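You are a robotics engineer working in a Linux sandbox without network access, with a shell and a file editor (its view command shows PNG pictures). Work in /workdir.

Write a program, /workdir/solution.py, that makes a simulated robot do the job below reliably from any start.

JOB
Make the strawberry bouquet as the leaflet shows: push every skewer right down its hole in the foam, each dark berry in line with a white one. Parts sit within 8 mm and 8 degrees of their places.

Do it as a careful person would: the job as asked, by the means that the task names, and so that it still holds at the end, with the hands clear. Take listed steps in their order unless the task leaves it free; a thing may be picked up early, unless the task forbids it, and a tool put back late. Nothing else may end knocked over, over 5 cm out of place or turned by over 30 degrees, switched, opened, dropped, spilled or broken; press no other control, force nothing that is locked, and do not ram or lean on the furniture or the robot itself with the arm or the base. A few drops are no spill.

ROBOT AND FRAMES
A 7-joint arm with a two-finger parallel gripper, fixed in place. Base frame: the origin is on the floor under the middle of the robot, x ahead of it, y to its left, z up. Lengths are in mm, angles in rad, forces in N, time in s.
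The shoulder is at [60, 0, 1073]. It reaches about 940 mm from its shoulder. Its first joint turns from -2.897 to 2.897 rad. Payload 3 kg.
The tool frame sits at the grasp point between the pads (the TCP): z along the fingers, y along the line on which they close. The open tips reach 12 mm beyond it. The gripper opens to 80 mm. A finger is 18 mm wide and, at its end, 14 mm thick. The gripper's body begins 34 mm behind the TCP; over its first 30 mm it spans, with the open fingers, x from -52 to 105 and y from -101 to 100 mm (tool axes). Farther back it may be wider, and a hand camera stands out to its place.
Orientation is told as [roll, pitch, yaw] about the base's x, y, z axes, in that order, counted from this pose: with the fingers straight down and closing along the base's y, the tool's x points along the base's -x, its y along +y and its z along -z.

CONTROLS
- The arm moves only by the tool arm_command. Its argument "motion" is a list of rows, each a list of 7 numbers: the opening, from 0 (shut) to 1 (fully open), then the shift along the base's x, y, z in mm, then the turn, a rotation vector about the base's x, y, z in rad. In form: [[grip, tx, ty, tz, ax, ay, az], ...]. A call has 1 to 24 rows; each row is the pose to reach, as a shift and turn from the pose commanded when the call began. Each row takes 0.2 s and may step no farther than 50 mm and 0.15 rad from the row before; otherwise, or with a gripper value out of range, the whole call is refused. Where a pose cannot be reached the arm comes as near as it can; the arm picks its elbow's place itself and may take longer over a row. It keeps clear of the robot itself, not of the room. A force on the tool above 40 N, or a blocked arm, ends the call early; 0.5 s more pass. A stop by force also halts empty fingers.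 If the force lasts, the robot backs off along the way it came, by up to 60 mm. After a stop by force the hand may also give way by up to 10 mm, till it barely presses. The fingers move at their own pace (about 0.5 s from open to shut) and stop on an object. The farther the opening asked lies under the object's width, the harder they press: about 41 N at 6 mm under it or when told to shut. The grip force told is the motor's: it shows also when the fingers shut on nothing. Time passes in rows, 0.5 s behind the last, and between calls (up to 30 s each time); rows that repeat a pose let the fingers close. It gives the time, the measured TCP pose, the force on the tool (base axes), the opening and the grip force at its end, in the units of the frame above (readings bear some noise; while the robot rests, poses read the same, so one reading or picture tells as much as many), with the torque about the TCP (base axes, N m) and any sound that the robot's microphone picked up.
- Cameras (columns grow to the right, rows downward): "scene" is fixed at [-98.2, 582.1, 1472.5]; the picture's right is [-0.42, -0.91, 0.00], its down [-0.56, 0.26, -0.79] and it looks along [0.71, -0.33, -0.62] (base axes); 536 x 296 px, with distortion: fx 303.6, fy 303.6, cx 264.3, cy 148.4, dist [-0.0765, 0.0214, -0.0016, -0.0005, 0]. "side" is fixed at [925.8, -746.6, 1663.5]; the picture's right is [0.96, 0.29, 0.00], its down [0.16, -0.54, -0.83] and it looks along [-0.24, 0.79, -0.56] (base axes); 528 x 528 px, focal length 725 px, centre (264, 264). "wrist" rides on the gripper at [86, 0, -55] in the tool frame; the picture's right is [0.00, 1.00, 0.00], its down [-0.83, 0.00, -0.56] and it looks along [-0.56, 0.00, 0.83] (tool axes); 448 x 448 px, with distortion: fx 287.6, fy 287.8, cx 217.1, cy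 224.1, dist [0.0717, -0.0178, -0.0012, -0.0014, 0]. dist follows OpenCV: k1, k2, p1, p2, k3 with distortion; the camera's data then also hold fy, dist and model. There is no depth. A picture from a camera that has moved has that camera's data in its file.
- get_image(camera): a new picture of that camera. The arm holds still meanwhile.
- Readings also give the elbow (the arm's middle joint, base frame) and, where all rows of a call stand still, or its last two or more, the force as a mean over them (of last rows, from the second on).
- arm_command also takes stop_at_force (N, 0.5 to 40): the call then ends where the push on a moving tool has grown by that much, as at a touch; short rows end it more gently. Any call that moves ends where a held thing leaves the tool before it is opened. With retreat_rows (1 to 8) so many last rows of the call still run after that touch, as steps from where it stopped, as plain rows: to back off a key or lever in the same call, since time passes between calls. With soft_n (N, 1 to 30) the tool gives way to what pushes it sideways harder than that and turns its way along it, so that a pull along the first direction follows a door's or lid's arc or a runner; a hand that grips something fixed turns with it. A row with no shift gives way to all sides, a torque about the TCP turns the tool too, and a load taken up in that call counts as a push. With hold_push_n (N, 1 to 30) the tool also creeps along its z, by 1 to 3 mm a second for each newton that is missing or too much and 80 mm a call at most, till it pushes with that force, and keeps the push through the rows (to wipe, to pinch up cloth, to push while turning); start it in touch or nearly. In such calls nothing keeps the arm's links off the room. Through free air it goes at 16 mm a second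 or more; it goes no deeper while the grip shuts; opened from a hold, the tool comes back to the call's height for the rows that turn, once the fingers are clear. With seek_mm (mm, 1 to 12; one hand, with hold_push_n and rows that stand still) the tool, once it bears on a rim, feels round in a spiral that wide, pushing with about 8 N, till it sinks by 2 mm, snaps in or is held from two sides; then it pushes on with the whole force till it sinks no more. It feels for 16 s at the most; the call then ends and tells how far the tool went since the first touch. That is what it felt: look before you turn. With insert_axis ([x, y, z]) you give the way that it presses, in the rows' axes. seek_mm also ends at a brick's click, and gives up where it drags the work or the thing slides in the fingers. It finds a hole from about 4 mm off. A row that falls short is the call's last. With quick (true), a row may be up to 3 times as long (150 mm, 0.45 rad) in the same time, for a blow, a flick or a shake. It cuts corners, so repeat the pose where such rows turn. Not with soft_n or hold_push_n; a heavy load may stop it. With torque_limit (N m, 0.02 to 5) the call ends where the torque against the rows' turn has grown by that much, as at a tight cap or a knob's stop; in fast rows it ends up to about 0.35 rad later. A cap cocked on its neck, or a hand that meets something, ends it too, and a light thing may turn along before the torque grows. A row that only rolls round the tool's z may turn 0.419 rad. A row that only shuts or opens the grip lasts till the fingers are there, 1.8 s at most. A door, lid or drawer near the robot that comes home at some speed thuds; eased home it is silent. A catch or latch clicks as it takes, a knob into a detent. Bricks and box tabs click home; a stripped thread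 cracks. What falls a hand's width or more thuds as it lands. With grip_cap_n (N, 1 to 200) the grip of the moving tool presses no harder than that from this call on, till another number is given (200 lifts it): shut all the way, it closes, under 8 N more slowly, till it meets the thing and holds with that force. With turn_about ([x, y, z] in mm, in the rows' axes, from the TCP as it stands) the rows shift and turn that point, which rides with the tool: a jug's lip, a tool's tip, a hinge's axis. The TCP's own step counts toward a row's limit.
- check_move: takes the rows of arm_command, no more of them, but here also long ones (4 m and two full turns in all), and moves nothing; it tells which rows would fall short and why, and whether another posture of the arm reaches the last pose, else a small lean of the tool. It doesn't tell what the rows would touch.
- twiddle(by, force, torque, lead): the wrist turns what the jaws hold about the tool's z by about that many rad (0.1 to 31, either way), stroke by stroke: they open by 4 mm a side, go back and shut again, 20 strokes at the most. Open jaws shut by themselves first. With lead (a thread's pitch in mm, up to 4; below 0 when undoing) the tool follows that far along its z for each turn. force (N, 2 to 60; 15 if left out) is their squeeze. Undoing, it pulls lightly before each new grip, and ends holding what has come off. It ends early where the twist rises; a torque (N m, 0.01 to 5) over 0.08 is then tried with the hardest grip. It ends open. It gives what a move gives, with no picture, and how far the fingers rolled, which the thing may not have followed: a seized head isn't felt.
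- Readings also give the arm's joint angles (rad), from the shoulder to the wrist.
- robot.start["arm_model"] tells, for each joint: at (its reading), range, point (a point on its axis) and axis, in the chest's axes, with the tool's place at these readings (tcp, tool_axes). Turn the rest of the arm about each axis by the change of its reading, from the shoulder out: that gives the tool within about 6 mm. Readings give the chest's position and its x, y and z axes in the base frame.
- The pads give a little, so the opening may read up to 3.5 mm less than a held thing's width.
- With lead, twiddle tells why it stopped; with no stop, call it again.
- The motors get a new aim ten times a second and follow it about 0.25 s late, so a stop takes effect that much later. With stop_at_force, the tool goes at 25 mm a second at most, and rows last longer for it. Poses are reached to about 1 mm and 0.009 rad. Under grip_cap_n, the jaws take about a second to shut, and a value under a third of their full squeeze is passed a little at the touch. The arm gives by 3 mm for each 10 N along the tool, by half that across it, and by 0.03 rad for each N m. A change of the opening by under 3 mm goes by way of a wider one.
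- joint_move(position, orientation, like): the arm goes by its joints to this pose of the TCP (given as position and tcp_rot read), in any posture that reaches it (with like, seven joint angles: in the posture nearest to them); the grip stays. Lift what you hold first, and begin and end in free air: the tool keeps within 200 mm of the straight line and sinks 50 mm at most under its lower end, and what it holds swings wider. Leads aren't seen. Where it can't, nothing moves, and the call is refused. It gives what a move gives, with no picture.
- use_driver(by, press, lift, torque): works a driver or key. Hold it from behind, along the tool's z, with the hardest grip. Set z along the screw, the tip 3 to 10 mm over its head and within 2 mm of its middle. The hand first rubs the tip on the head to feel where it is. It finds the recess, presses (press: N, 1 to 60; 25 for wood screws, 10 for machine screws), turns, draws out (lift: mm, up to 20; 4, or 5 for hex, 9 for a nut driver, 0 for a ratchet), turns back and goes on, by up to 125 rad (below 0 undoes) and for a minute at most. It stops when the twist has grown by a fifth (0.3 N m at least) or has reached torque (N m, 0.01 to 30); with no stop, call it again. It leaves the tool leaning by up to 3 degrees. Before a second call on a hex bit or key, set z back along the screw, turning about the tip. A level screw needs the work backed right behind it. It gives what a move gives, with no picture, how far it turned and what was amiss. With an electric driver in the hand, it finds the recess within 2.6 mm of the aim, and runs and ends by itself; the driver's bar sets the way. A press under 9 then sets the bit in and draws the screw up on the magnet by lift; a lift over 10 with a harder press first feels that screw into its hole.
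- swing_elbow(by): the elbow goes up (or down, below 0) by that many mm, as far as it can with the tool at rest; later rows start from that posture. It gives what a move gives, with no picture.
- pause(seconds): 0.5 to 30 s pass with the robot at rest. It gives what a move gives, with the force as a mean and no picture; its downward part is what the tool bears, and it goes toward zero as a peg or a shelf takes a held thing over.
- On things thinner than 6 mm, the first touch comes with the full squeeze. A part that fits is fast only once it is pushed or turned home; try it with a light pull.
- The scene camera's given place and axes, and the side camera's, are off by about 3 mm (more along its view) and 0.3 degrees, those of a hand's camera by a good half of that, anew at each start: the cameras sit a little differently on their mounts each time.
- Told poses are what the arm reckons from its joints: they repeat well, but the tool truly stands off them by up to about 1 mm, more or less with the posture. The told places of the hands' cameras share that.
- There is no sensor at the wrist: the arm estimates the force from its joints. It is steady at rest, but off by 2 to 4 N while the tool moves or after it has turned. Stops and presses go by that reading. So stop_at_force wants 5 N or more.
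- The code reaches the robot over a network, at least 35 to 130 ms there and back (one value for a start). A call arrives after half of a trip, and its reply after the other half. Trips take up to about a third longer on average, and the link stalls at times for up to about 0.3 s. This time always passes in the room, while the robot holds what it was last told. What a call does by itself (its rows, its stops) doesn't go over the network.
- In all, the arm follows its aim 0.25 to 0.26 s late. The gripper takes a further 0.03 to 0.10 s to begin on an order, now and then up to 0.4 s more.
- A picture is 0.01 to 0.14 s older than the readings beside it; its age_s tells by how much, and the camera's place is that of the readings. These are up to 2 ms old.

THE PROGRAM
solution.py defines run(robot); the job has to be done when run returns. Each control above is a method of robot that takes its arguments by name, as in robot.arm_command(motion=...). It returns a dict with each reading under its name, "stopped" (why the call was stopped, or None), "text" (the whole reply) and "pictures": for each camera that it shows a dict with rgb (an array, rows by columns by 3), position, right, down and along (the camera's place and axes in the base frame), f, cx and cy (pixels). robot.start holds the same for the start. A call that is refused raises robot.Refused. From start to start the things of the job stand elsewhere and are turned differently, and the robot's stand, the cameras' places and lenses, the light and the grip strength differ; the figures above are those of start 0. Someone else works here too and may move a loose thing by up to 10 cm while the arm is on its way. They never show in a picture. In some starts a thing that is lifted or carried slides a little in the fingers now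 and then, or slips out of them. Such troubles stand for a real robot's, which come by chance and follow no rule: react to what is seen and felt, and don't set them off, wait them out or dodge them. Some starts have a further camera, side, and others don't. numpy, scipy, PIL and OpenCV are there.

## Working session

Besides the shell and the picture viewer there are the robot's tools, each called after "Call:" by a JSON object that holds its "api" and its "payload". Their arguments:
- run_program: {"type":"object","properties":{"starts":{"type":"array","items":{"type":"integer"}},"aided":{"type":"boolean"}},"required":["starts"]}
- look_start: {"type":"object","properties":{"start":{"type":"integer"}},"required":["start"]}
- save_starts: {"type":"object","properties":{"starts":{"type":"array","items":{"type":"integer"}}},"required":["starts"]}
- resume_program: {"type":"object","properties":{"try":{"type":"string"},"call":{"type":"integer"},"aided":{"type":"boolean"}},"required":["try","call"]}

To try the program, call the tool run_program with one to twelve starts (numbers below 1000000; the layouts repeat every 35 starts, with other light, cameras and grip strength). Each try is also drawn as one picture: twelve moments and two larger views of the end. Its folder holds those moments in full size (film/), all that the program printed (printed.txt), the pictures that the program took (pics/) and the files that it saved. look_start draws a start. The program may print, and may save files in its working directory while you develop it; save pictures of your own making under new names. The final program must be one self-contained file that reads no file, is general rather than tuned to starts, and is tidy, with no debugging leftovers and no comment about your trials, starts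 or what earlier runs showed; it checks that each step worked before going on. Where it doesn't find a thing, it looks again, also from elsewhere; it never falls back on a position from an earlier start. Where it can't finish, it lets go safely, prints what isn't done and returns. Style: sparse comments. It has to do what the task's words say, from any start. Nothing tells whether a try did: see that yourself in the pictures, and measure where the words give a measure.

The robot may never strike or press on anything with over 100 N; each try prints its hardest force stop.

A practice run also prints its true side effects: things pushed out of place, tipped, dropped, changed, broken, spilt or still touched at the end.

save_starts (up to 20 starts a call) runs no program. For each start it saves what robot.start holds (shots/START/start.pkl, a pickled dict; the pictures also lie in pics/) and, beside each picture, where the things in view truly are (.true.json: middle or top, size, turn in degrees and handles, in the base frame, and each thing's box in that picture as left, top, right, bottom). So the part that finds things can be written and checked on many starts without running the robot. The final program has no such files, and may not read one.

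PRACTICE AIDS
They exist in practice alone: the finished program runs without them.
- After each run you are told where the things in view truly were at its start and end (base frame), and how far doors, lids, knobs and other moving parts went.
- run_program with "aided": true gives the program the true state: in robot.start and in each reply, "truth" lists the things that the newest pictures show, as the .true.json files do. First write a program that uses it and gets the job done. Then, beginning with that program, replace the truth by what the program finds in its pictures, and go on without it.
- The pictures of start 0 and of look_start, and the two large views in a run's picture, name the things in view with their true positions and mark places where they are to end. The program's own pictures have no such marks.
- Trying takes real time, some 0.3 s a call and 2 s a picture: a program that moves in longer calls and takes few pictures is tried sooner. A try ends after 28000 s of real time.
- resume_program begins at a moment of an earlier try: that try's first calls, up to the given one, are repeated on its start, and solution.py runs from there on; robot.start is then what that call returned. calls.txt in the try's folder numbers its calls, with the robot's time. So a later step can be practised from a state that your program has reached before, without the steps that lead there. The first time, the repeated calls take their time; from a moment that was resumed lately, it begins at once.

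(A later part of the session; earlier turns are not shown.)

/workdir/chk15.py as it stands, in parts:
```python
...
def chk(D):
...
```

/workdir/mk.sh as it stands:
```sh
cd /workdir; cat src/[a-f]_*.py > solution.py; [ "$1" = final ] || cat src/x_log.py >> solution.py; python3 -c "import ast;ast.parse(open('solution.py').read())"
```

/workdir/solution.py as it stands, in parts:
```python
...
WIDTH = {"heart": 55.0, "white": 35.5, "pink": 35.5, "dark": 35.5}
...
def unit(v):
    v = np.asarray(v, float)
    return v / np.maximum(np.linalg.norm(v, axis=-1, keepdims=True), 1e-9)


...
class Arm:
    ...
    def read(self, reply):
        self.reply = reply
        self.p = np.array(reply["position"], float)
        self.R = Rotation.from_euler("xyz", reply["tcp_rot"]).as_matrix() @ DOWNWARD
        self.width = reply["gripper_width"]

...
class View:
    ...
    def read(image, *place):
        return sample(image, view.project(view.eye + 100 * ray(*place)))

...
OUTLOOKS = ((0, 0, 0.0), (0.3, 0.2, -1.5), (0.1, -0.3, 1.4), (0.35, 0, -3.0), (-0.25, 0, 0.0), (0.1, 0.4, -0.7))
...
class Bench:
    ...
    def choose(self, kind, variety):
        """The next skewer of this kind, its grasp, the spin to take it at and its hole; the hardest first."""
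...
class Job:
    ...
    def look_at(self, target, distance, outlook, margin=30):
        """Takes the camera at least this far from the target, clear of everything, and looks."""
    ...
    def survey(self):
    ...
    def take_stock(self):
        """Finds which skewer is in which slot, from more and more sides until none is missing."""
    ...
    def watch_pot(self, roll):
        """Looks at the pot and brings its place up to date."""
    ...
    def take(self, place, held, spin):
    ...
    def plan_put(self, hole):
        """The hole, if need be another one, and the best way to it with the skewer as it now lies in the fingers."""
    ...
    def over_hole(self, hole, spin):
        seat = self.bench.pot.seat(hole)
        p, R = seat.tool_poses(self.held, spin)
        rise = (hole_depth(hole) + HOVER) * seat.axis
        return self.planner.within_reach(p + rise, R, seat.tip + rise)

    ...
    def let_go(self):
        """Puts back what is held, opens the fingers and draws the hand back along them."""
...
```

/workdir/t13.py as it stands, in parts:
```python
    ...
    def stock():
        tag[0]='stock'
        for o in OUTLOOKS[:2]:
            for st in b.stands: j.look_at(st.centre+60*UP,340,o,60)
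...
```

Call:
{"api": "run_program", "payload": {"starts": [412805], "aided": true}}

```text
start 412805: the program ran to its end; ended at 69 s after 35 calls; force stops 0; side effects: bq heart is still touched; picture: runs/030_start412805/film.png
truly, at the start (base frame, mm): weighted tin planter pot middle [642.0, 339.0, 799.0], turned -46.0 degrees; heart pick middle [834.0, 29.0, 857.0], turned -49.0 degrees; pearl berry pop middle [317.0, 487.0, 837.0], turned -41.0 degrees; pearl berry pop middle [431.0, 389.0, 837.0], turned -41.0 degrees; pearl berry pop middle [789.0, 140.0, 837.0], turned -49.0 degrees; pearl berry pop middle [888.0, 27.0, 837.0], turned -49.0 degrees; pink berry pop middle [265.0, 426.0, 819.0], turned -41.0 degrees; dark berry pop middle [778.0, 31.0, 819.0], turned -49.0 degrees; pink berry pop middle [322.0, 377.0, 819.0], turned -41.0 degrees; dark berry pop middle [729.0, 88.0, 819.0], turned -49.0 degrees; pink berry pop middle [379.0, 328.0, 819.0], turned -41.0 degrees; dark berry pop middle [374.0, 438.0, 819.0], turned -41.0 degrees; pink berry pop middle [828.0, -25.0, 819.0], turned -49.0 degrees; dark berry pop middle [839.0, 84.0, 819.0], turned -49.0 degrees; drying stand middle [349.0, 408.0, 753.0], turned -41.0 degrees
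truly, at the end (base frame, mm): weighted tin planter pot middle [642.0, 339.0, 799.0], turned -46.0 degrees; heart pick middle [597.0, 298.0, 1027.0], turned -47.0 degrees; pearl berry pop middle [317.0, 487.0, 837.0], turned -41.0 degrees; pearl berry pop middle [431.0, 389.0, 837.0], turned -41.0 degrees; pearl berry pop middle [789.0, 140.0, 837.0], turned -49.0 degrees; pearl berry pop middle [888.0, 27.0, 837.0], turned -49.0 degrees; pink berry pop middle [265.0, 426.0, 819.0], turned -41.0 degrees; dark berry pop middle [778.0, 31.0, 819.0], turned -49.0 degrees; pink berry pop middle [322.0, 377.0, 819.0], turned -41.0 degrees; dark berry pop middle [729.0, 88.0, 819.0], turned -49.0 degrees; pink berry pop middle [379.0, 328.0, 819.0], turned -41.0 degrees; dark berry pop middle [374.0, 438.0, 819.0], turned -41.0 degrees; pink berry pop middle [828.0, -25.0, 819.0], turned -49.0 degrees; dark berry pop middle [839.0, 84.0, 819.0], turned -49.0 degrees; bouquet leaflet middle [876.0, 452.0, 863.0], turned -43.0 degrees
truly, parts that move: pink treat box lid flap turns from 90 (shut) to 0 (open) degrees: 0 at the start, 0 to 0 on the way, 0 at the end
1 tcp [ 832.   29. 1040.] tip [826.  35. 810.] gap 31
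2 tcp [ 834.   29. 1066.] tip [829.  33. 835.] gap 33
3 tcp [ 834.   31. 1094.] tip [832.  32. 863.] gap 35
4 tcp [ 822.   45. 1108.] tip [819.  46. 878.] gap 24
5 tcp [ 812.   58. 1121.] tip [808.  57. 891.] gap 24
6 tcp [ 800.   73. 1136.] tip [796.  71. 905.] gap 32
7 tcp [ 782.   95. 1157.] tip [777.  91. 927.] gap 38
8 tcp [ 766.  115. 1178.] tip [760. 109. 947.] gap 38
9 tcp [ 747.  138. 1201.] tip [739. 131. 971.] gap 59
10 tcp [ 726.  164. 1227.] tip [717. 155. 997.] gap 92
11 tcp [ 703.  190. 1251.] tip [ 696.  181. 1021.] gap 129
12 tcp [ 681.  215. 1275.] tip [ 675.  208. 1045.] gap 168
13 tcp [ 659.  241. 1299.] tip [ 654.  235. 1069.] gap 204
14 tcp [ 637.  266. 1323.] tip [ 633.  261. 1093.] gap 226
15 tcp [ 616.  290. 1342.] tip [ 613.  286. 1112.] gap 245
16 tcp [ 614.  294. 1301.] tip [ 608.  287. 1071.] gap 204
17 tcp [ 612.  298. 1259.] tip [ 603.  289. 1029.] gap 163
18 tcp [ 610.  301. 1218.] tip [598. 290. 988.] gap 121
19 tcp [ 608.  303. 1177.] tip [594. 291. 947.] gap 80
20 tcp [ 604.  304. 1135.] tip [588. 293. 906.] gap 39
t: 69.0
position: [603.8, 304.1, 1135.7]
tcp_rot: [-0.006, -0.012, 0.756]
wrist_force: [-0.1, 1.6, -1.7]
moment: [-0.23, 0.33, -0.21]
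gripper_width: 54.2
finger_force: 14.7
joint angles: [0.23, 0.199, 0.311, 1.66, -0.065, 1.279, -0.204]
elbow: [190.0, 56.0, 1366.8]
joints allow a turn about the tool's z of: [2.269, -3.491]
chest position: [-0.0, -0.1, 1073.0]
chest axes: [[1.0, 0.0, 0.0001], [0.0, 1.0, 0.0], [-0.0001, 0.0, 1.0]]
```

```bash
cd /workdir && cp final_v4.py solution.py && sed -n 1,182p src/b_plan.py
```

```text
def box_distance(x, y, z, half):
    x, y, z = np.abs(x) - half[0], np.abs(y) - half[1], np.abs(z) - half[2]
    outside = np.sqrt(np.maximum(x, 0) ** 2 + np.maximum(y, 0) ** 2 + np.maximum(z, 0) ** 2)
    return outside + np.minimum(np.maximum(np.maximum(x, y), z), 0)


def rod_distance(q, a, b, radius):
    """From points q (3, poses, points) to a rod whose ends are (3,) or (poses, 3)."""
    a, b = (np.atleast_2d(np.float32(end)).T[:, :, None] for end in (a, b))
    q, span = q - a, b - a
    t = np.clip((q * span).sum(0) / (span * span).sum(0), 0, 1)
    return np.sqrt(((q - t * span) ** 2).sum(0)) - radius


class Planner:
    """Reach, clearance and paths of the hand among obstacles that are given as balls."""

    def __init__(self, shoulder):
        self.shoulder = shoulder
        self.random = np.random.default_rng(0)

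    def wrist(self, P, z):
        """The wrist's centre, and the direction from it to the tool's axis."""
        flange = P - FLANGE * z
        out = frame(z, flange - self.shoulder)[..., 0]
        return flange - WRIST_OFFSET * out, out

    def stretch(self, P, R):
        return np.linalg.norm(self.wrist(P, R[..., 2])[0] - self.shoulder, axis=-1)

    def roll(self, P, R):
        return self.roll_from(self.wrist(P, R[..., 2])[1], R)

    @staticmethod
    def roll_from(out, R):
        middle = np.mean(ROLL_RANGE)
        return middle + wrap(np.arctan2(dot(out, R[..., 1]), -dot(out, R[..., 0])) - middle, 2 * np.pi)

    def axes(self, P, z, roll):
        out = self.wrist(P, z)[1]
        roll = np.asarray(roll)[..., None]
        return frame(z, -np.cos(roll) * out - np.sin(roll) * np.cross(z, out))

    def wrist_angles(self, P, R):
        """The last two joints' angles, with the elbow up."""
        z = R[..., 2]
        out = self.wrist(P, z)[1]
        for _ in range(3):
            span = P - FLANGE * z - WRIST_OFFSET * out - self.shoulder
            length = np.clip(np.linalg.norm(span, axis=-1, keepdims=True), 100, UPPER_ARM + FOREARM - 0.1)
            dip = np.arccos((length ** 2 + FOREARM ** 2 - UPPER_ARM ** 2) / (2 * length * FOREARM)) + FOREARM_KINK
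            forearm = np.cos(dip) * unit(span) - np.sin(dip) * frame(span, UP)[..., 0]
            side = frame(z, forearm)[..., 0]
            out = side * np.sign(dot(side, out))[..., None]
        return np.arctan2(dot(forearm, out), dot(forearm, z)), self.roll_from(out, R)

    def strain(self, P, R, slack=0.0):
        """How awkward each pose is for the arm; infinite where it is out of reach."""
        roll, (bend, twist), over = self.roll(P, R), self.wrist_angles(P, R), self.stretch(P, R) - SPAN
        fits = ((over < slack) & (over > FOLDED - SPAN) & (bend > -0.25)
                & (np.minimum(roll, twist) > ROLL_RANGE[0]) & (np.maximum(roll, twist) < ROLL_RANGE[1]))
        return np.where(fits, 0.4 * np.abs(roll + 0.6) + 15 * np.maximum(0.5 - bend, 0)
                        + 0.05 * np.maximum(over + 20, 0) + 0.7 * np.maximum(over, 0), np.inf)

    def within_reach(self, p, R, pivot):
        """The pose, tipped about the pivot toward the shoulder as far as the arm's reach demands."""
        for _ in range(150):
            if self.stretch(p, R) <= SPAN:
                break
            turn = rotation(0.003 * unit(np.cross(self.wrist(p, R[:, 2])[0] - pivot, self.shoulder - pivot)))
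            p, R = pivot + turn @ (p - pivot), turn @ R
        return p, R

    def viewpoint(self, target, distance, z, roll, slant=22):
        """The pose, pointing along z, whose camera has the target so many degrees off that direction."""
        sight = np.array([-np.sin(np.radians(slant)), 0, np.cos(np.radians(slant))])
        p = target + distance * UP
        for _ in range(4):
            R = self.axes(p, unit(z), roll)
            p = target - R @ (CAMERA_PLACE + distance * sight)
        return self.within_reach(p, R, target)

    def clearance(self, P, R, balls, opening, held=None):
        """For each pose, the gap between the balls and the hand, the forearm or the held skewer."""
        if len(P) > 200:
            return np.concatenate([self.clearance(P[i:i + 200], R[i:i + 200], balls, opening, held)
                                   for i in range(0, len(P), 200)])
        q = np.ascontiguousarray(((balls[:, :3] - P[:, None]) @ R).transpose(2, 0, 1), np.float32)
        x, y, z = q
        finger = np.abs(y) - np.float32(opening / 2)
        tapered = np.maximum(np.abs(x) - 0.19 * np.clip(-z - 34, 0, 70), 0)
        wrist, out = self.wrist(P, R[..., 2])
        back, left, wrist = (np.einsum("ni,nij->nj", v, R) for v in
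                             (unit(self.shoulder - wrist), np.cross(out, R[..., 2]), wrist - P))
        gaps = [box_distance(x, finger - 7, z - 3, (9, 7, 9)),
                box_distance(x, finger - 17, z + 20, (10, 9, 14)),
                box_distance(tapered, y, z + 81, (18.5, 102, 47)),
                box_distance(x + 41, y, z + 61.5, (11, 17, 18)),
                rod_distance(q, (92, -5, -65), (92, 5, -65), 17),
                rod_distance(q, (30, 0, -92), (85, 0, -72), 7),
                rod_distance(q, (0, 0, -135), (0, 0, -250), 48),
                rod_distance(q, wrist, wrist + 80 * left, 58),
                rod_distance(q, wrist + 80 * left, wrist + 250 * back + 40 * left, 52)]
        if held is not None:
            gaps.append(rod_distance(q, held.tip, held.waist, 2))
            gaps.append(rod_distance(q, held.waist, held.waist + held.axis, WIDTH[held.kind] / 2 + 1))
        return (np.minimum.reduce(gaps) - balls[:, 3]).min(1)

    def poses(self, knots):
        P, lean = knots[..., :3], knots[..., 3:5]
        z = unit(np.concatenate([lean, -np.ones_like(lean[..., :1])], -1))
        return P, self.axes(P, z, knots[..., 5])

    def path(self, start, goal, balls, floor, opening, held=None):
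        """Closely spaced poses from start to goal with their clearances, or None."""
        a, b = (np.r_[p, -R[:2, 2] / R[2, 2], self.roll(p, R)] for p, R in (start, goal))
        scale = np.array([1, 1, 1, 170, 170, 110])
        lowest = held.tip if held is not None else np.array([0, 0, 12.0])
        ends = self.poses(np.array([a, b]))
        end_gaps = self.clearance(*ends, balls, opening, held)
        shortest, longest = min(FOLDED, *self.stretch(*ends)) - 10, max(SPAN, *self.stretch(*ends)) + 0.5
        floor = min(floor, (ends[0] + ends[1] @ lowest)[:, 2].min() - 1)

        def judge(knots):
            P, R = self.poses(knots)
            gap = self.clearance(P, R, balls, opening, held)
            away = [np.linalg.norm(P - end[:3], axis=1) for end in (a, b)]
            wanted = np.minimum(np.minimum(*(min(g - 1, 12) + 0.12 * d for g, d in zip(end_gaps, away))), 30)
            stretch = self.stretch(P, R)
            beyond = (np.maximum(stretch - longest, 0) + np.maximum(shortest - stretch, 0)
                      + np.maximum(floor - (P + R @ lowest)[:, 2], 0))
            return np.maximum(wanted - gap, 0) + 3 * np.maximum(min(4, end_gaps.min()) - gap, 0), beyond, gap

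        def sample(vias, step):
            knots = [a, *vias, b]
            legs = [np.linspace(u, v, int(np.linalg.norm((v - u) * scale) / step) + 2)[1:]
                    for u, v in zip(knots, knots[1:])]
            return np.concatenate(legs)

        def cost(vias, step=12):
            near, beyond, _ = judge(sample(vias, step))
            fault = near + 3 * beyond
            length = np.linalg.norm(np.diff([a, *vias, b], axis=0) * scale, axis=1).sum()
            return fault.max() + 0.1 * fault.sum() + 0.002 * length, fault.max(), vias

        def raised(knot, other, rise, share):
            via = knot + share * (other - knot)
            via[2] = max(knot[2] + rise, via[2])
            for _ in range(10):
                if self.stretch(*self.poses(via)) < SPAN - 3:
                    break
                via[3:5] += 0.06 * unit(via[:2] - self.shoulder[:2])
            return via

        if cost(np.zeros((0, 6)), 3)[1] <= 1:
            knots = sample([], 3)
            return (*self.poses(knots), judge(knots)[2])
        rises = ((0, 0.3), (70, 0), (70, 0.15), (140, 0), (140, 0.15), (210, 0.05))
        guesses = sorted((cost(np.array([raised(a, b, *u), raised(b, a, *v)])) for u in rises for v in rises),
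                         key=lambda c: c[0])
        for attempt, best in enumerate(guesses[:8]):
            step = 12 if attempt == 0 else 6
            if best[1] > 1 or attempt:
                u, v = best[2]
                best = cost(np.array([(2 * a + u) / 3, u, (u + v) / 2, v, (v + 2 * b) / 3]), step)
            for _ in range(500):
                if best[1] <= 1:
                    break
                nudge = self.random.normal(size=best[2].shape) / scale * self.random.choice([4, 12, 35])
                nudge *= self.random.random((len(nudge), 1)) < 0.4
                best = min(best, cost(best[2] + nudge, step), key=lambda c: c[0])
            knots = sample(best[2], 3)
            _, beyond, gap = judge(knots)
            if beyond.max() < 1.5 and gap.min() > min(3, end_gaps.min() - 1.5):
                return (*self.poses(knots), gap)
        return None


class Setback(Exception):
    """A step did not work out."""
```

```bash
cd /workdir && cat > src/x_drop.py <<'EOF'


import pickle
class Enough(Exception): pass
_rng = np.random.default_rng()
def insert(self, hole):
    arm, follow = self.arm, self.arm.follow
    hole, option = self.plan_put(hole)
    roll = self.planner.roll(*self.over_hole(hole, option.spin))
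    def spy(poses, **o):
        poses = poses[:21]; k = _rng.integers(1, min(len(poses), 13)); poses = (poses + poses[-1:] * 3)[:k + 3]
        p0, R0 = arm.aim
        rows = [[0 if i < k else (WIDTH[self.held.kind] + 12) / 80, *(p - p0), *Rotation.from_matrix(R @ R0.T).as_rotvec()] for i, (p, R) in enumerate(poses)]
        arm.read(self.robot.arm_command(motion=np.array(rows).tolist())); arm.aim = poses[-1]
        if arm.reply["stopped"]: arm.aim = (arm.p, arm.R)
        arm.opening = 60; self.held = None
        raise Enough
    arm.follow = spy
    with suppress(Enough): self.watch_pot(roll)
    arm.follow = follow
Job.insert = insert
def build(self, variety):
    bench = self.bench
    self.survey(); self.take_stock(); L = []
    for kinds in (("heart", "white", "pink", "dark"), ("white", "pink", "dark") * 3):
        for kind in kinds:
            try:
                place, held, spin, hole = bench.choose(kind, 3)
                self.take(place, held, spin); self.insert(hole)
            except Setback as e:
                print(e); self.held = None; self.let_go(); place[0].stock.pop(place[1], None)
        base = self.planner.shoulder
        for thing in (bench.stands[0], bench.pot, bench.stands[1]):
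            for d in (-120, 60):
                c = thing.centre + d * unit((thing.centre - base) * [1, 1, 0]); c[2] = bench.table
                self.arm.opening = 80; self.look_at(c, 480, OUTLOOKS[0])
                o = self.robot.get_image(camera="wrist")
                L.append(dict(pic=o["pictures"]["wrist"], truth=o["truth"], mount=self.mount, cast=self.cast, pot=vars(bench.pot), stands=[dict(vars(k), stock=dict(k.stock)) for k in bench.stands], p=self.arm.p, R=self.arm.R, shoulder=base))
    pickle.dump(L, open("drop.pkl", "wb"))
    for t in o["truth"][1:14]: print(t["name"][:5], np.round(t["centre"]).astype(int), round(t["tilt"]), end="; ")
Job.build = build
EOF
cat final_v4.py src/x_drop.py > solution.py
```

```text
(no output)
```

Call:
{"api": "run_program", "payload": {"starts": [2,9,17,26], "aided": true}}

```text
start 2: the program ran to its end; ended at 249 s after 195 calls; force stops 0; side effects: bq pink on the floor; bq brown on the floor; picture: runs/031_start2/film.png
truly, at the start (base frame, mm): weighted tin planter pot middle [628.0, 317.0, 799.0], turned -71.0 degrees; heart pick middle [815.0, 58.0, 857.0], turned -55.0 degrees; pearl berry pop middle [368.0, 559.0, 837.0], turned -18.0 degrees; pearl berry pop middle [511.0, 513.0, 837.0], turned -18.0 degrees; pearl berry pop middle [784.0, 174.0, 837.0], turned -55.0 degrees; pearl berry pop middle [869.0, 51.0, 837.0], turned -55.0 degrees; pink berry pop middle [344.0, 483.0, 819.0], turned -18.0 degrees; dark berry pop middle [760.0, 67.0, 819.0], turned -55.0 degrees; pink berry pop middle [415.0, 460.0, 819.0], turned -18.0 degrees; dark berry pop middle [718.0, 129.0, 819.0], turned -55.0 degrees; pink berry pop middle [486.0, 437.0, 819.0], turned -18.0 degrees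; dark berry pop middle [439.0, 536.0, 819.0], turned -18.0 degrees; pink berry pop middle [803.0, 5.0, 819.0], turned -55.0 degrees; dark berry pop middle [826.0, 112.0, 819.0], turned -55.0 degrees; drying stand middle [427.0, 499.0, 753.0], turned -18.0 degrees
truly, at the end (base frame, mm): weighted tin planter pot middle [628.0, 317.0, 799.0], turned -71.0 degrees; heart pick middle [541.0, 157.0, 732.0], turned -97.0 degrees; pearl berry pop middle [431.0, 339.0, 755.0], turned 46.0 degrees; pearl berry pop middle [684.0, 449.0, 741.0], turned 11.0 degrees; pearl berry pop middle [463.0, 376.0, 767.0], turned 53.0 degrees; pearl berry pop middle [1020.0, 292.0, 741.0], turned -69.0 degrees; pink berry pop middle [657.0, -12.0, 12.0], turned -46.0 degrees; dark berry pop middle [235.0, 296.0, 12.0], turned 44.0 degrees; pink berry pop middle [547.0, 508.0, 773.0], turned 52.0 degrees; dark berry pop middle [864.0, 216.0, 742.0], turned 29.0 degrees; pink berry pop middle [432.0, 377.0, 762.0], turned -68.0 degrees; dark berry pop middle [653.0, 451.0, 742.0], turned -178.0 degrees; pink berry pop middle [741.0, 435.0, 742.0], turned -104.0 degrees; dark berry pop middle [402.0, 233.0, 739.0], turned 91.0 degrees
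truly, parts that move: pink treat box lid flap turns from 90 (shut) to 0 (open) degrees: 0 at the start, 0 to 0 on the way, 0 at the end
heart [541 157 732] 90; pearl [431 339 755] 96; pearl [684 449 741] 84; pearl [463 376 767] 105; pearl [1020  292  741] 84; pink  [657 -12  12] 83; dark  [235 296  12] 83; pink  [547 508 773] 116; dark  [864 216 742] 83; pink  [432 377 762] 104; dark  [653 451 742] 83; pink  [741 435 742] 83; dark  [402 233 739] 81; Not done: 1 heart, 4 white, 4 pink, 4 dark not in the foam.

start 9: the program ran to its end; ended at 259 s after 195 calls; force stops 0; side effects: bq pink on the floor; bq brown on the floor; bq pink on the floor; picture: runs/031_start9/film.png
truly, at the start (base frame, mm): weighted tin planter pot middle [646.0, 265.0, 799.0], turned -32.0 degrees; heart pick middle [802.0, 33.0, 857.0], turned -75.0 degrees; pearl berry pop middle [444.0, 579.0, 837.0], turned -79.0 degrees; pearl berry pop middle [472.0, 431.0, 837.0], turned -79.0 degrees; pearl berry pop middle [811.0, 152.0, 837.0], turned -75.0 degrees; pearl berry pop middle [851.0, 8.0, 837.0], turned -75.0 degrees; pink berry pop middle [366.0, 564.0, 819.0], turned -79.0 degrees; dark berry pop middle [754.0, 59.0, 819.0], turned -75.0 degrees; pink berry pop middle [379.0, 490.0, 819.0], turned -79.0 degrees; dark berry pop middle [734.0, 131.0, 819.0], turned -75.0 degrees; pink berry pop middle [393.0, 417.0, 819.0], turned -79.0 degrees; dark berry pop middle [458.0, 505.0, 819.0], turned -79.0 degrees; pink berry pop middle [774.0, -13.0, 819.0], turned -75.0 degrees; dark berry pop middle [831.0, 80.0, 819.0], turned -75.0 degrees; drying stand middle [419.0, 498.0, 753.0], turned -79.0 degrees
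truly, at the end (base frame, mm): weighted tin planter pot middle [646.0, 265.0, 799.0], turned -32.0 degrees; heart pick middle [717.0, 316.0, 732.0], turned 27.0 degrees; pearl berry pop middle [343.0, 263.0, 736.0], turned 94.0 degrees; pearl berry pop middle [850.0, 264.0, 741.0], turned -121.0 degrees; pearl berry pop middle [716.0, 308.0, 869.0], turned -91.0 degrees; pearl berry pop middle [592.0, 209.0, 741.0], turned 43.0 degrees; pink berry pop middle [266.0, -603.0, 12.0], turned 61.0 degrees; dark berry pop middle [623.0, 138.0, 12.0], turned -49.0 degrees; pink berry pop middle [427.0, 370.0, 768.0], turned 44.0 degrees; dark berry pop middle [874.0, 277.0, 742.0], turned -129.0 degrees; pink berry pop middle [434.0, -272.0, 12.0], turned 133.0 degrees; dark berry pop middle [601.0, 886.0, 738.0], turned -107.0 degrees; pink berry pop middle [689.0, 127.0, 742.0], turned -19.0 degrees; dark berry pop middle [741.0, 77.0, 798.0], turned -81.0 degrees
truly, parts that move: pink treat box lid flap turns from 90 (shut) to 0 (open) degrees: 0 at the start, 0 to 0 on the way, 0 at the end; light switch rocker turns from -7 (shut) to 7 (open) degrees: 7 at the start, 7 to 7 on the way, 7 at the end
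heart [717 316 732] 90; pearl [343 263 736] 81; pearl [850 264 741] 84; pearl [716 308 869] 86; pearl [592 209 741] 84; pink  [ 266 -603   12] 83; dark  [623 138  12] 83; pink  [427 370 768] 110; dark  [874 277 742] 83; pink  [ 434 -272   12] 83; dark  [601 886 738] 79; pink  [689 127 742] 83; dark  [741  77 798] 140; Not done: 1 heart, 4 white, 4 pink, 4 dark not in the foam.

start 17: the program ran to its end; ended at 274 s after 199 calls; force stops 0; side effects: bq heart on the floor; bq white on the floor; bq white on the floor; bq pink on the floor; bq pink on the floor; bq pink on the floor; picture: runs/031_start17/film.png
truly, at the start (base frame, mm): weighted tin planter pot middle [638.0, 329.0, 799.0], turned -34.0 degrees; heart pick middle [785.0, -2.0, 857.0], turned -74.0 degrees; pearl berry pop middle [395.0, 536.0, 837.0], turned -37.0 degrees; pearl berry pop middle [515.0, 446.0, 837.0], turned -37.0 degrees; pearl berry pop middle [793.0, 118.0, 837.0], turned -74.0 degrees; pearl berry pop middle [834.0, -27.0, 837.0], turned -74.0 degrees; pink berry pop middle [347.0, 472.0, 819.0], turned -37.0 degrees; dark berry pop middle [737.0, 24.0, 819.0], turned -74.0 degrees; pink berry pop middle [407.0, 427.0, 819.0], turned -37.0 degrees; dark berry pop middle [716.0, 96.0, 819.0], turned -74.0 degrees; pink berry pop middle [467.0, 382.0, 819.0], turned -37.0 degrees; dark berry pop middle [455.0, 491.0, 819.0], turned -37.0 degrees; pink berry pop middle [757.0, -48.0, 819.0], turned -74.0 degrees; dark berry pop middle [814.0, 46.0, 819.0], turned -74.0 degrees
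truly, at the end (base frame, mm): weighted tin planter pot middle [638.0, 329.0, 799.0], turned -34.0 degrees; heart pick middle [357.0, -216.0, 2.0], turned -84.0 degrees; pearl berry pop middle [357.0, 443.0, 781.0], turned 1.0 degrees; pearl berry pop middle [535.0, 383.0, 741.0], turned -31.0 degrees; pearl berry pop middle [272.0, 113.0, 11.0], turned -19.0 degrees; pearl berry pop middle [1157.0, 239.0, 11.0], turned -72.0 degrees; pink berry pop middle [194.0, 176.0, 12.0], turned 5.0 degrees; dark berry pop middle [648.0, 87.0, 741.0], turned -130.0 degrees; pink berry pop middle [260.0, 99.0, 22.0], turned -76.0 degrees; dark berry pop middle [504.0, 198.0, 813.0], turned -71.0 degrees; pink berry pop middle [1639.0, -493.0, 12.0], turned -73.0 degrees; dark berry pop middle [545.0, 8.0, 738.0], turned 39.0 degrees; pink berry pop middle [472.0, 268.0, 12.0], turned -163.0 degrees; dark berry pop middle [600.0, 155.0, 742.0], turned -61.0 degrees
truly, parts that move: pink treat box lid flap turns from 90 (shut) to 0 (open) degrees: 0 at the start, 0 to 0 on the way, 0 at the end
heart [ 357 -216    2] 90; pearl [357 443 781] 116; pearl [535 383 741] 84; pearl [272 113  11] 84; pearl [1157  239   11] 84; pink  [194 176  12] 83; dark  [648  87 741] 83; pink  [260  99  22] 94; dark  [504 198 813] 180; pink  [1639 -493   12] 83; dark  [545   8 738] 79; pink  [472 268  12] 83; dark  [600 155 742] 83; Not done: 1 heart, 4 white, 4 pink, 4 dark not in the foam.

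start 26: the program ran to its end; ended at 243 s after 194 calls; force stops 0; side effects: bq heart on the floor; bq white on the floor; bq white on the floor; bq pink on the floor; bq brown on the floor; picture: runs/031_start26/film.png
truly, at the start (base frame, mm): weighted tin planter pot middle [626.0, 335.0, 799.0], turned -26.0 degrees; heart pick middle [749.0, 74.0, 857.0], turned -49.0 degrees; pearl berry pop middle [347.0, 462.0, 837.0], turned -47.0 degrees; pearl berry pop middle [449.0, 352.0, 837.0], turned -47.0 degrees; pearl berry pop middle [705.0, 186.0, 837.0], turned -49.0 degrees; pearl berry pop middle [804.0, 72.0, 837.0], turned -49.0 degrees; pink berry pop middle [288.0, 408.0, 819.0], turned -47.0 degrees; dark berry pop middle [694.0, 77.0, 819.0], turned -49.0 degrees; pink berry pop middle [339.0, 353.0, 819.0], turned -47.0 degrees; dark berry pop middle [645.0, 134.0, 819.0], turned -49.0 degrees; pink berry pop middle [390.0, 298.0, 819.0], turned -47.0 degrees; dark berry pop middle [398.0, 407.0, 819.0], turned -47.0 degrees; pink berry pop middle [743.0, 20.0, 819.0], turned -49.0 degrees; dark berry pop middle [754.0, 129.0, 819.0], turned -49.0 degrees
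truly, at the end (base frame, mm): weighted tin planter pot middle [626.0, 335.0, 799.0], turned -26.0 degrees; heart pick middle [201.0, -490.0, 2.0], turned 106.0 degrees; pearl berry pop middle [432.0, 217.0, 738.0], turned -48.0 degrees; pearl berry pop middle [-105.0, 614.0, 11.0], turned 33.0 degrees; pearl berry pop middle [746.0, 304.0, 861.0], turned -110.0 degrees; pearl berry pop middle [239.0, -12.0, 11.0], turned -3.0 degrees; pink berry pop middle [1505.0, -27.0, 12.0], turned 123.0 degrees; dark berry pop middle [250.0, -57.0, 12.0], turned 105.0 degrees; pink berry pop middle [642.0, 158.0, 783.0], turned -176.0 degrees; dark berry pop middle [672.0, 111.0, 786.0], turned 81.0 degrees; pink berry pop middle [814.0, 338.0, 742.0], turned 119.0 degrees; dark berry pop middle [563.0, 58.0, 739.0], turned 8.0 degrees; pink berry pop middle [648.0, 120.0, 797.0], turned -87.0 degrees; dark berry pop middle [766.0, 212.0, 759.0], turned 11.0 degrees
truly, parts that move: pink treat box lid flap turns from 90 (shut) to 0 (open) degrees: 0 at the start, 0 to 0 on the way, 0 at the end
heart [ 201 -490    2] 90; pearl [432 217 738] 83; pearl [-105  614   11] 84; pearl [746 304 861] 79; pearl [239 -12  11] 85; pink  [1505  -27   12] 83; dark  [251 -58  12] 84; pink  [642 158 783] 125; dark  [672 111 786] 82; pink  [814 338 742] 83; dark  [563  58 739] 81; pink  [648 120 797] 139; dark  [766 212 759] 101; Not done: 1 heart, 4 white, 4 pink, 4 dark not in the foam.
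```

```bash
cd /workdir && cp final_v4.py solution.py
```

```text
(no output)
```

```bash
cd /workdir && sh mk.sh final && cmp solution.py final_v4.py && cmp solution.py runs/029_start412805/solution.py && echo same && cat > chk29.py <<'EOF'
from chk15 import chk
chk({527428:"663 317 -27 661 316 -26 651 356 702 331 624 304 676 278 634 259 684 255 605 347 643 380 692 376 726 338 722 288 601 296",
244746:"626 335 -26 628 335 -26 587 321 613 374 665 348 639 296 598 276 688 356 567 364 564 313 685 306 605 397 654 394 647 272",
661444:"651 312 -46 653 314 -46 650 271 652 353 610 312 692 310 605 266 650 246 606 359 652 377 699 357 717 311 697 265 586 313",
741792:"628 317 -71 629 320 -71 665 299 646 354 609 281 591 335 566 297 599 258 649 255 569 346 607 379 657 376 690 339 686 288",
482811:"627 273 -74 628 275 -73 647 309 591 292 607 237 664 254 564 255 596 215 646 210 570 304 609 336 659 330 690 291 685 241",
917795:"608 261 -73 611 260 -73 644 242 627 297 571 280 589 225 671 280 639 319 545 242 577 203 627 198 551 293 589 324 666 230",
339649:"646 265 -32 646 267 -32 637 305 686 274 606 256 655 225 702 230 710 280 590 299 660 201 611 209 631 328 680 320 582 249",
858017:"642 273 -36 642 276 -35 683 280 602 267 636 314 649 233 696 235 632 338 681 327 653 209 589 312 707 284 605 220 578 263",
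719881:"637 301 -32 635 302 -32 677 311 628 341 597 292 646 261 693 267 701 316 581 336 573 286 603 245 621 365 671 357 652 237",
293415:"648 274 -24 648 275 -24 686 288 633 312 609 260 662 235 708 247 671 212 588 301 624 335 621 214 709 297 675 333 587 250",
120632:"590 332 -35 591 331 -35 630 339 597 291 583 372 549 325 536 369 654 343 644 294 525 320 628 385 578 396 553 278 602 267"})
EOF
python3 chk29.py
```

```text
same
527428 holes 13 worst mm 2.2 heart deg 1.0 dark-white bearing deg 1.3
244746 holes 13 worst mm 2.0 heart deg 0.0 dark-white bearing deg 0.3
661444 holes 13 worst mm 2.8 heart deg 0.0 dark-white bearing deg 1.9
741792 holes 13 worst mm 3.2 heart deg 0.0 dark-white bearing deg 1.6
482811 holes 13 worst mm 2.2 heart deg 1.0 dark-white bearing deg 1.7
917795 holes 13 worst mm 3.2 heart deg 0.0 dark-white bearing deg 2.1
339649 holes 13 worst mm 2.0 heart deg 0.0 dark-white bearing deg 1.4
858017 holes 13 worst mm 3.0 heart deg 1.0 dark-white bearing deg 0.4
719881 holes 13 worst mm 2.2 heart deg 0.0 dark-white bearing deg 1.4
293415 holes 13 worst mm 1.2 heart deg 0.0 dark-white bearing deg 1.7
120632 holes 13 worst mm 1.4 heart deg 0.0 dark-white bearing deg 0.8
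```

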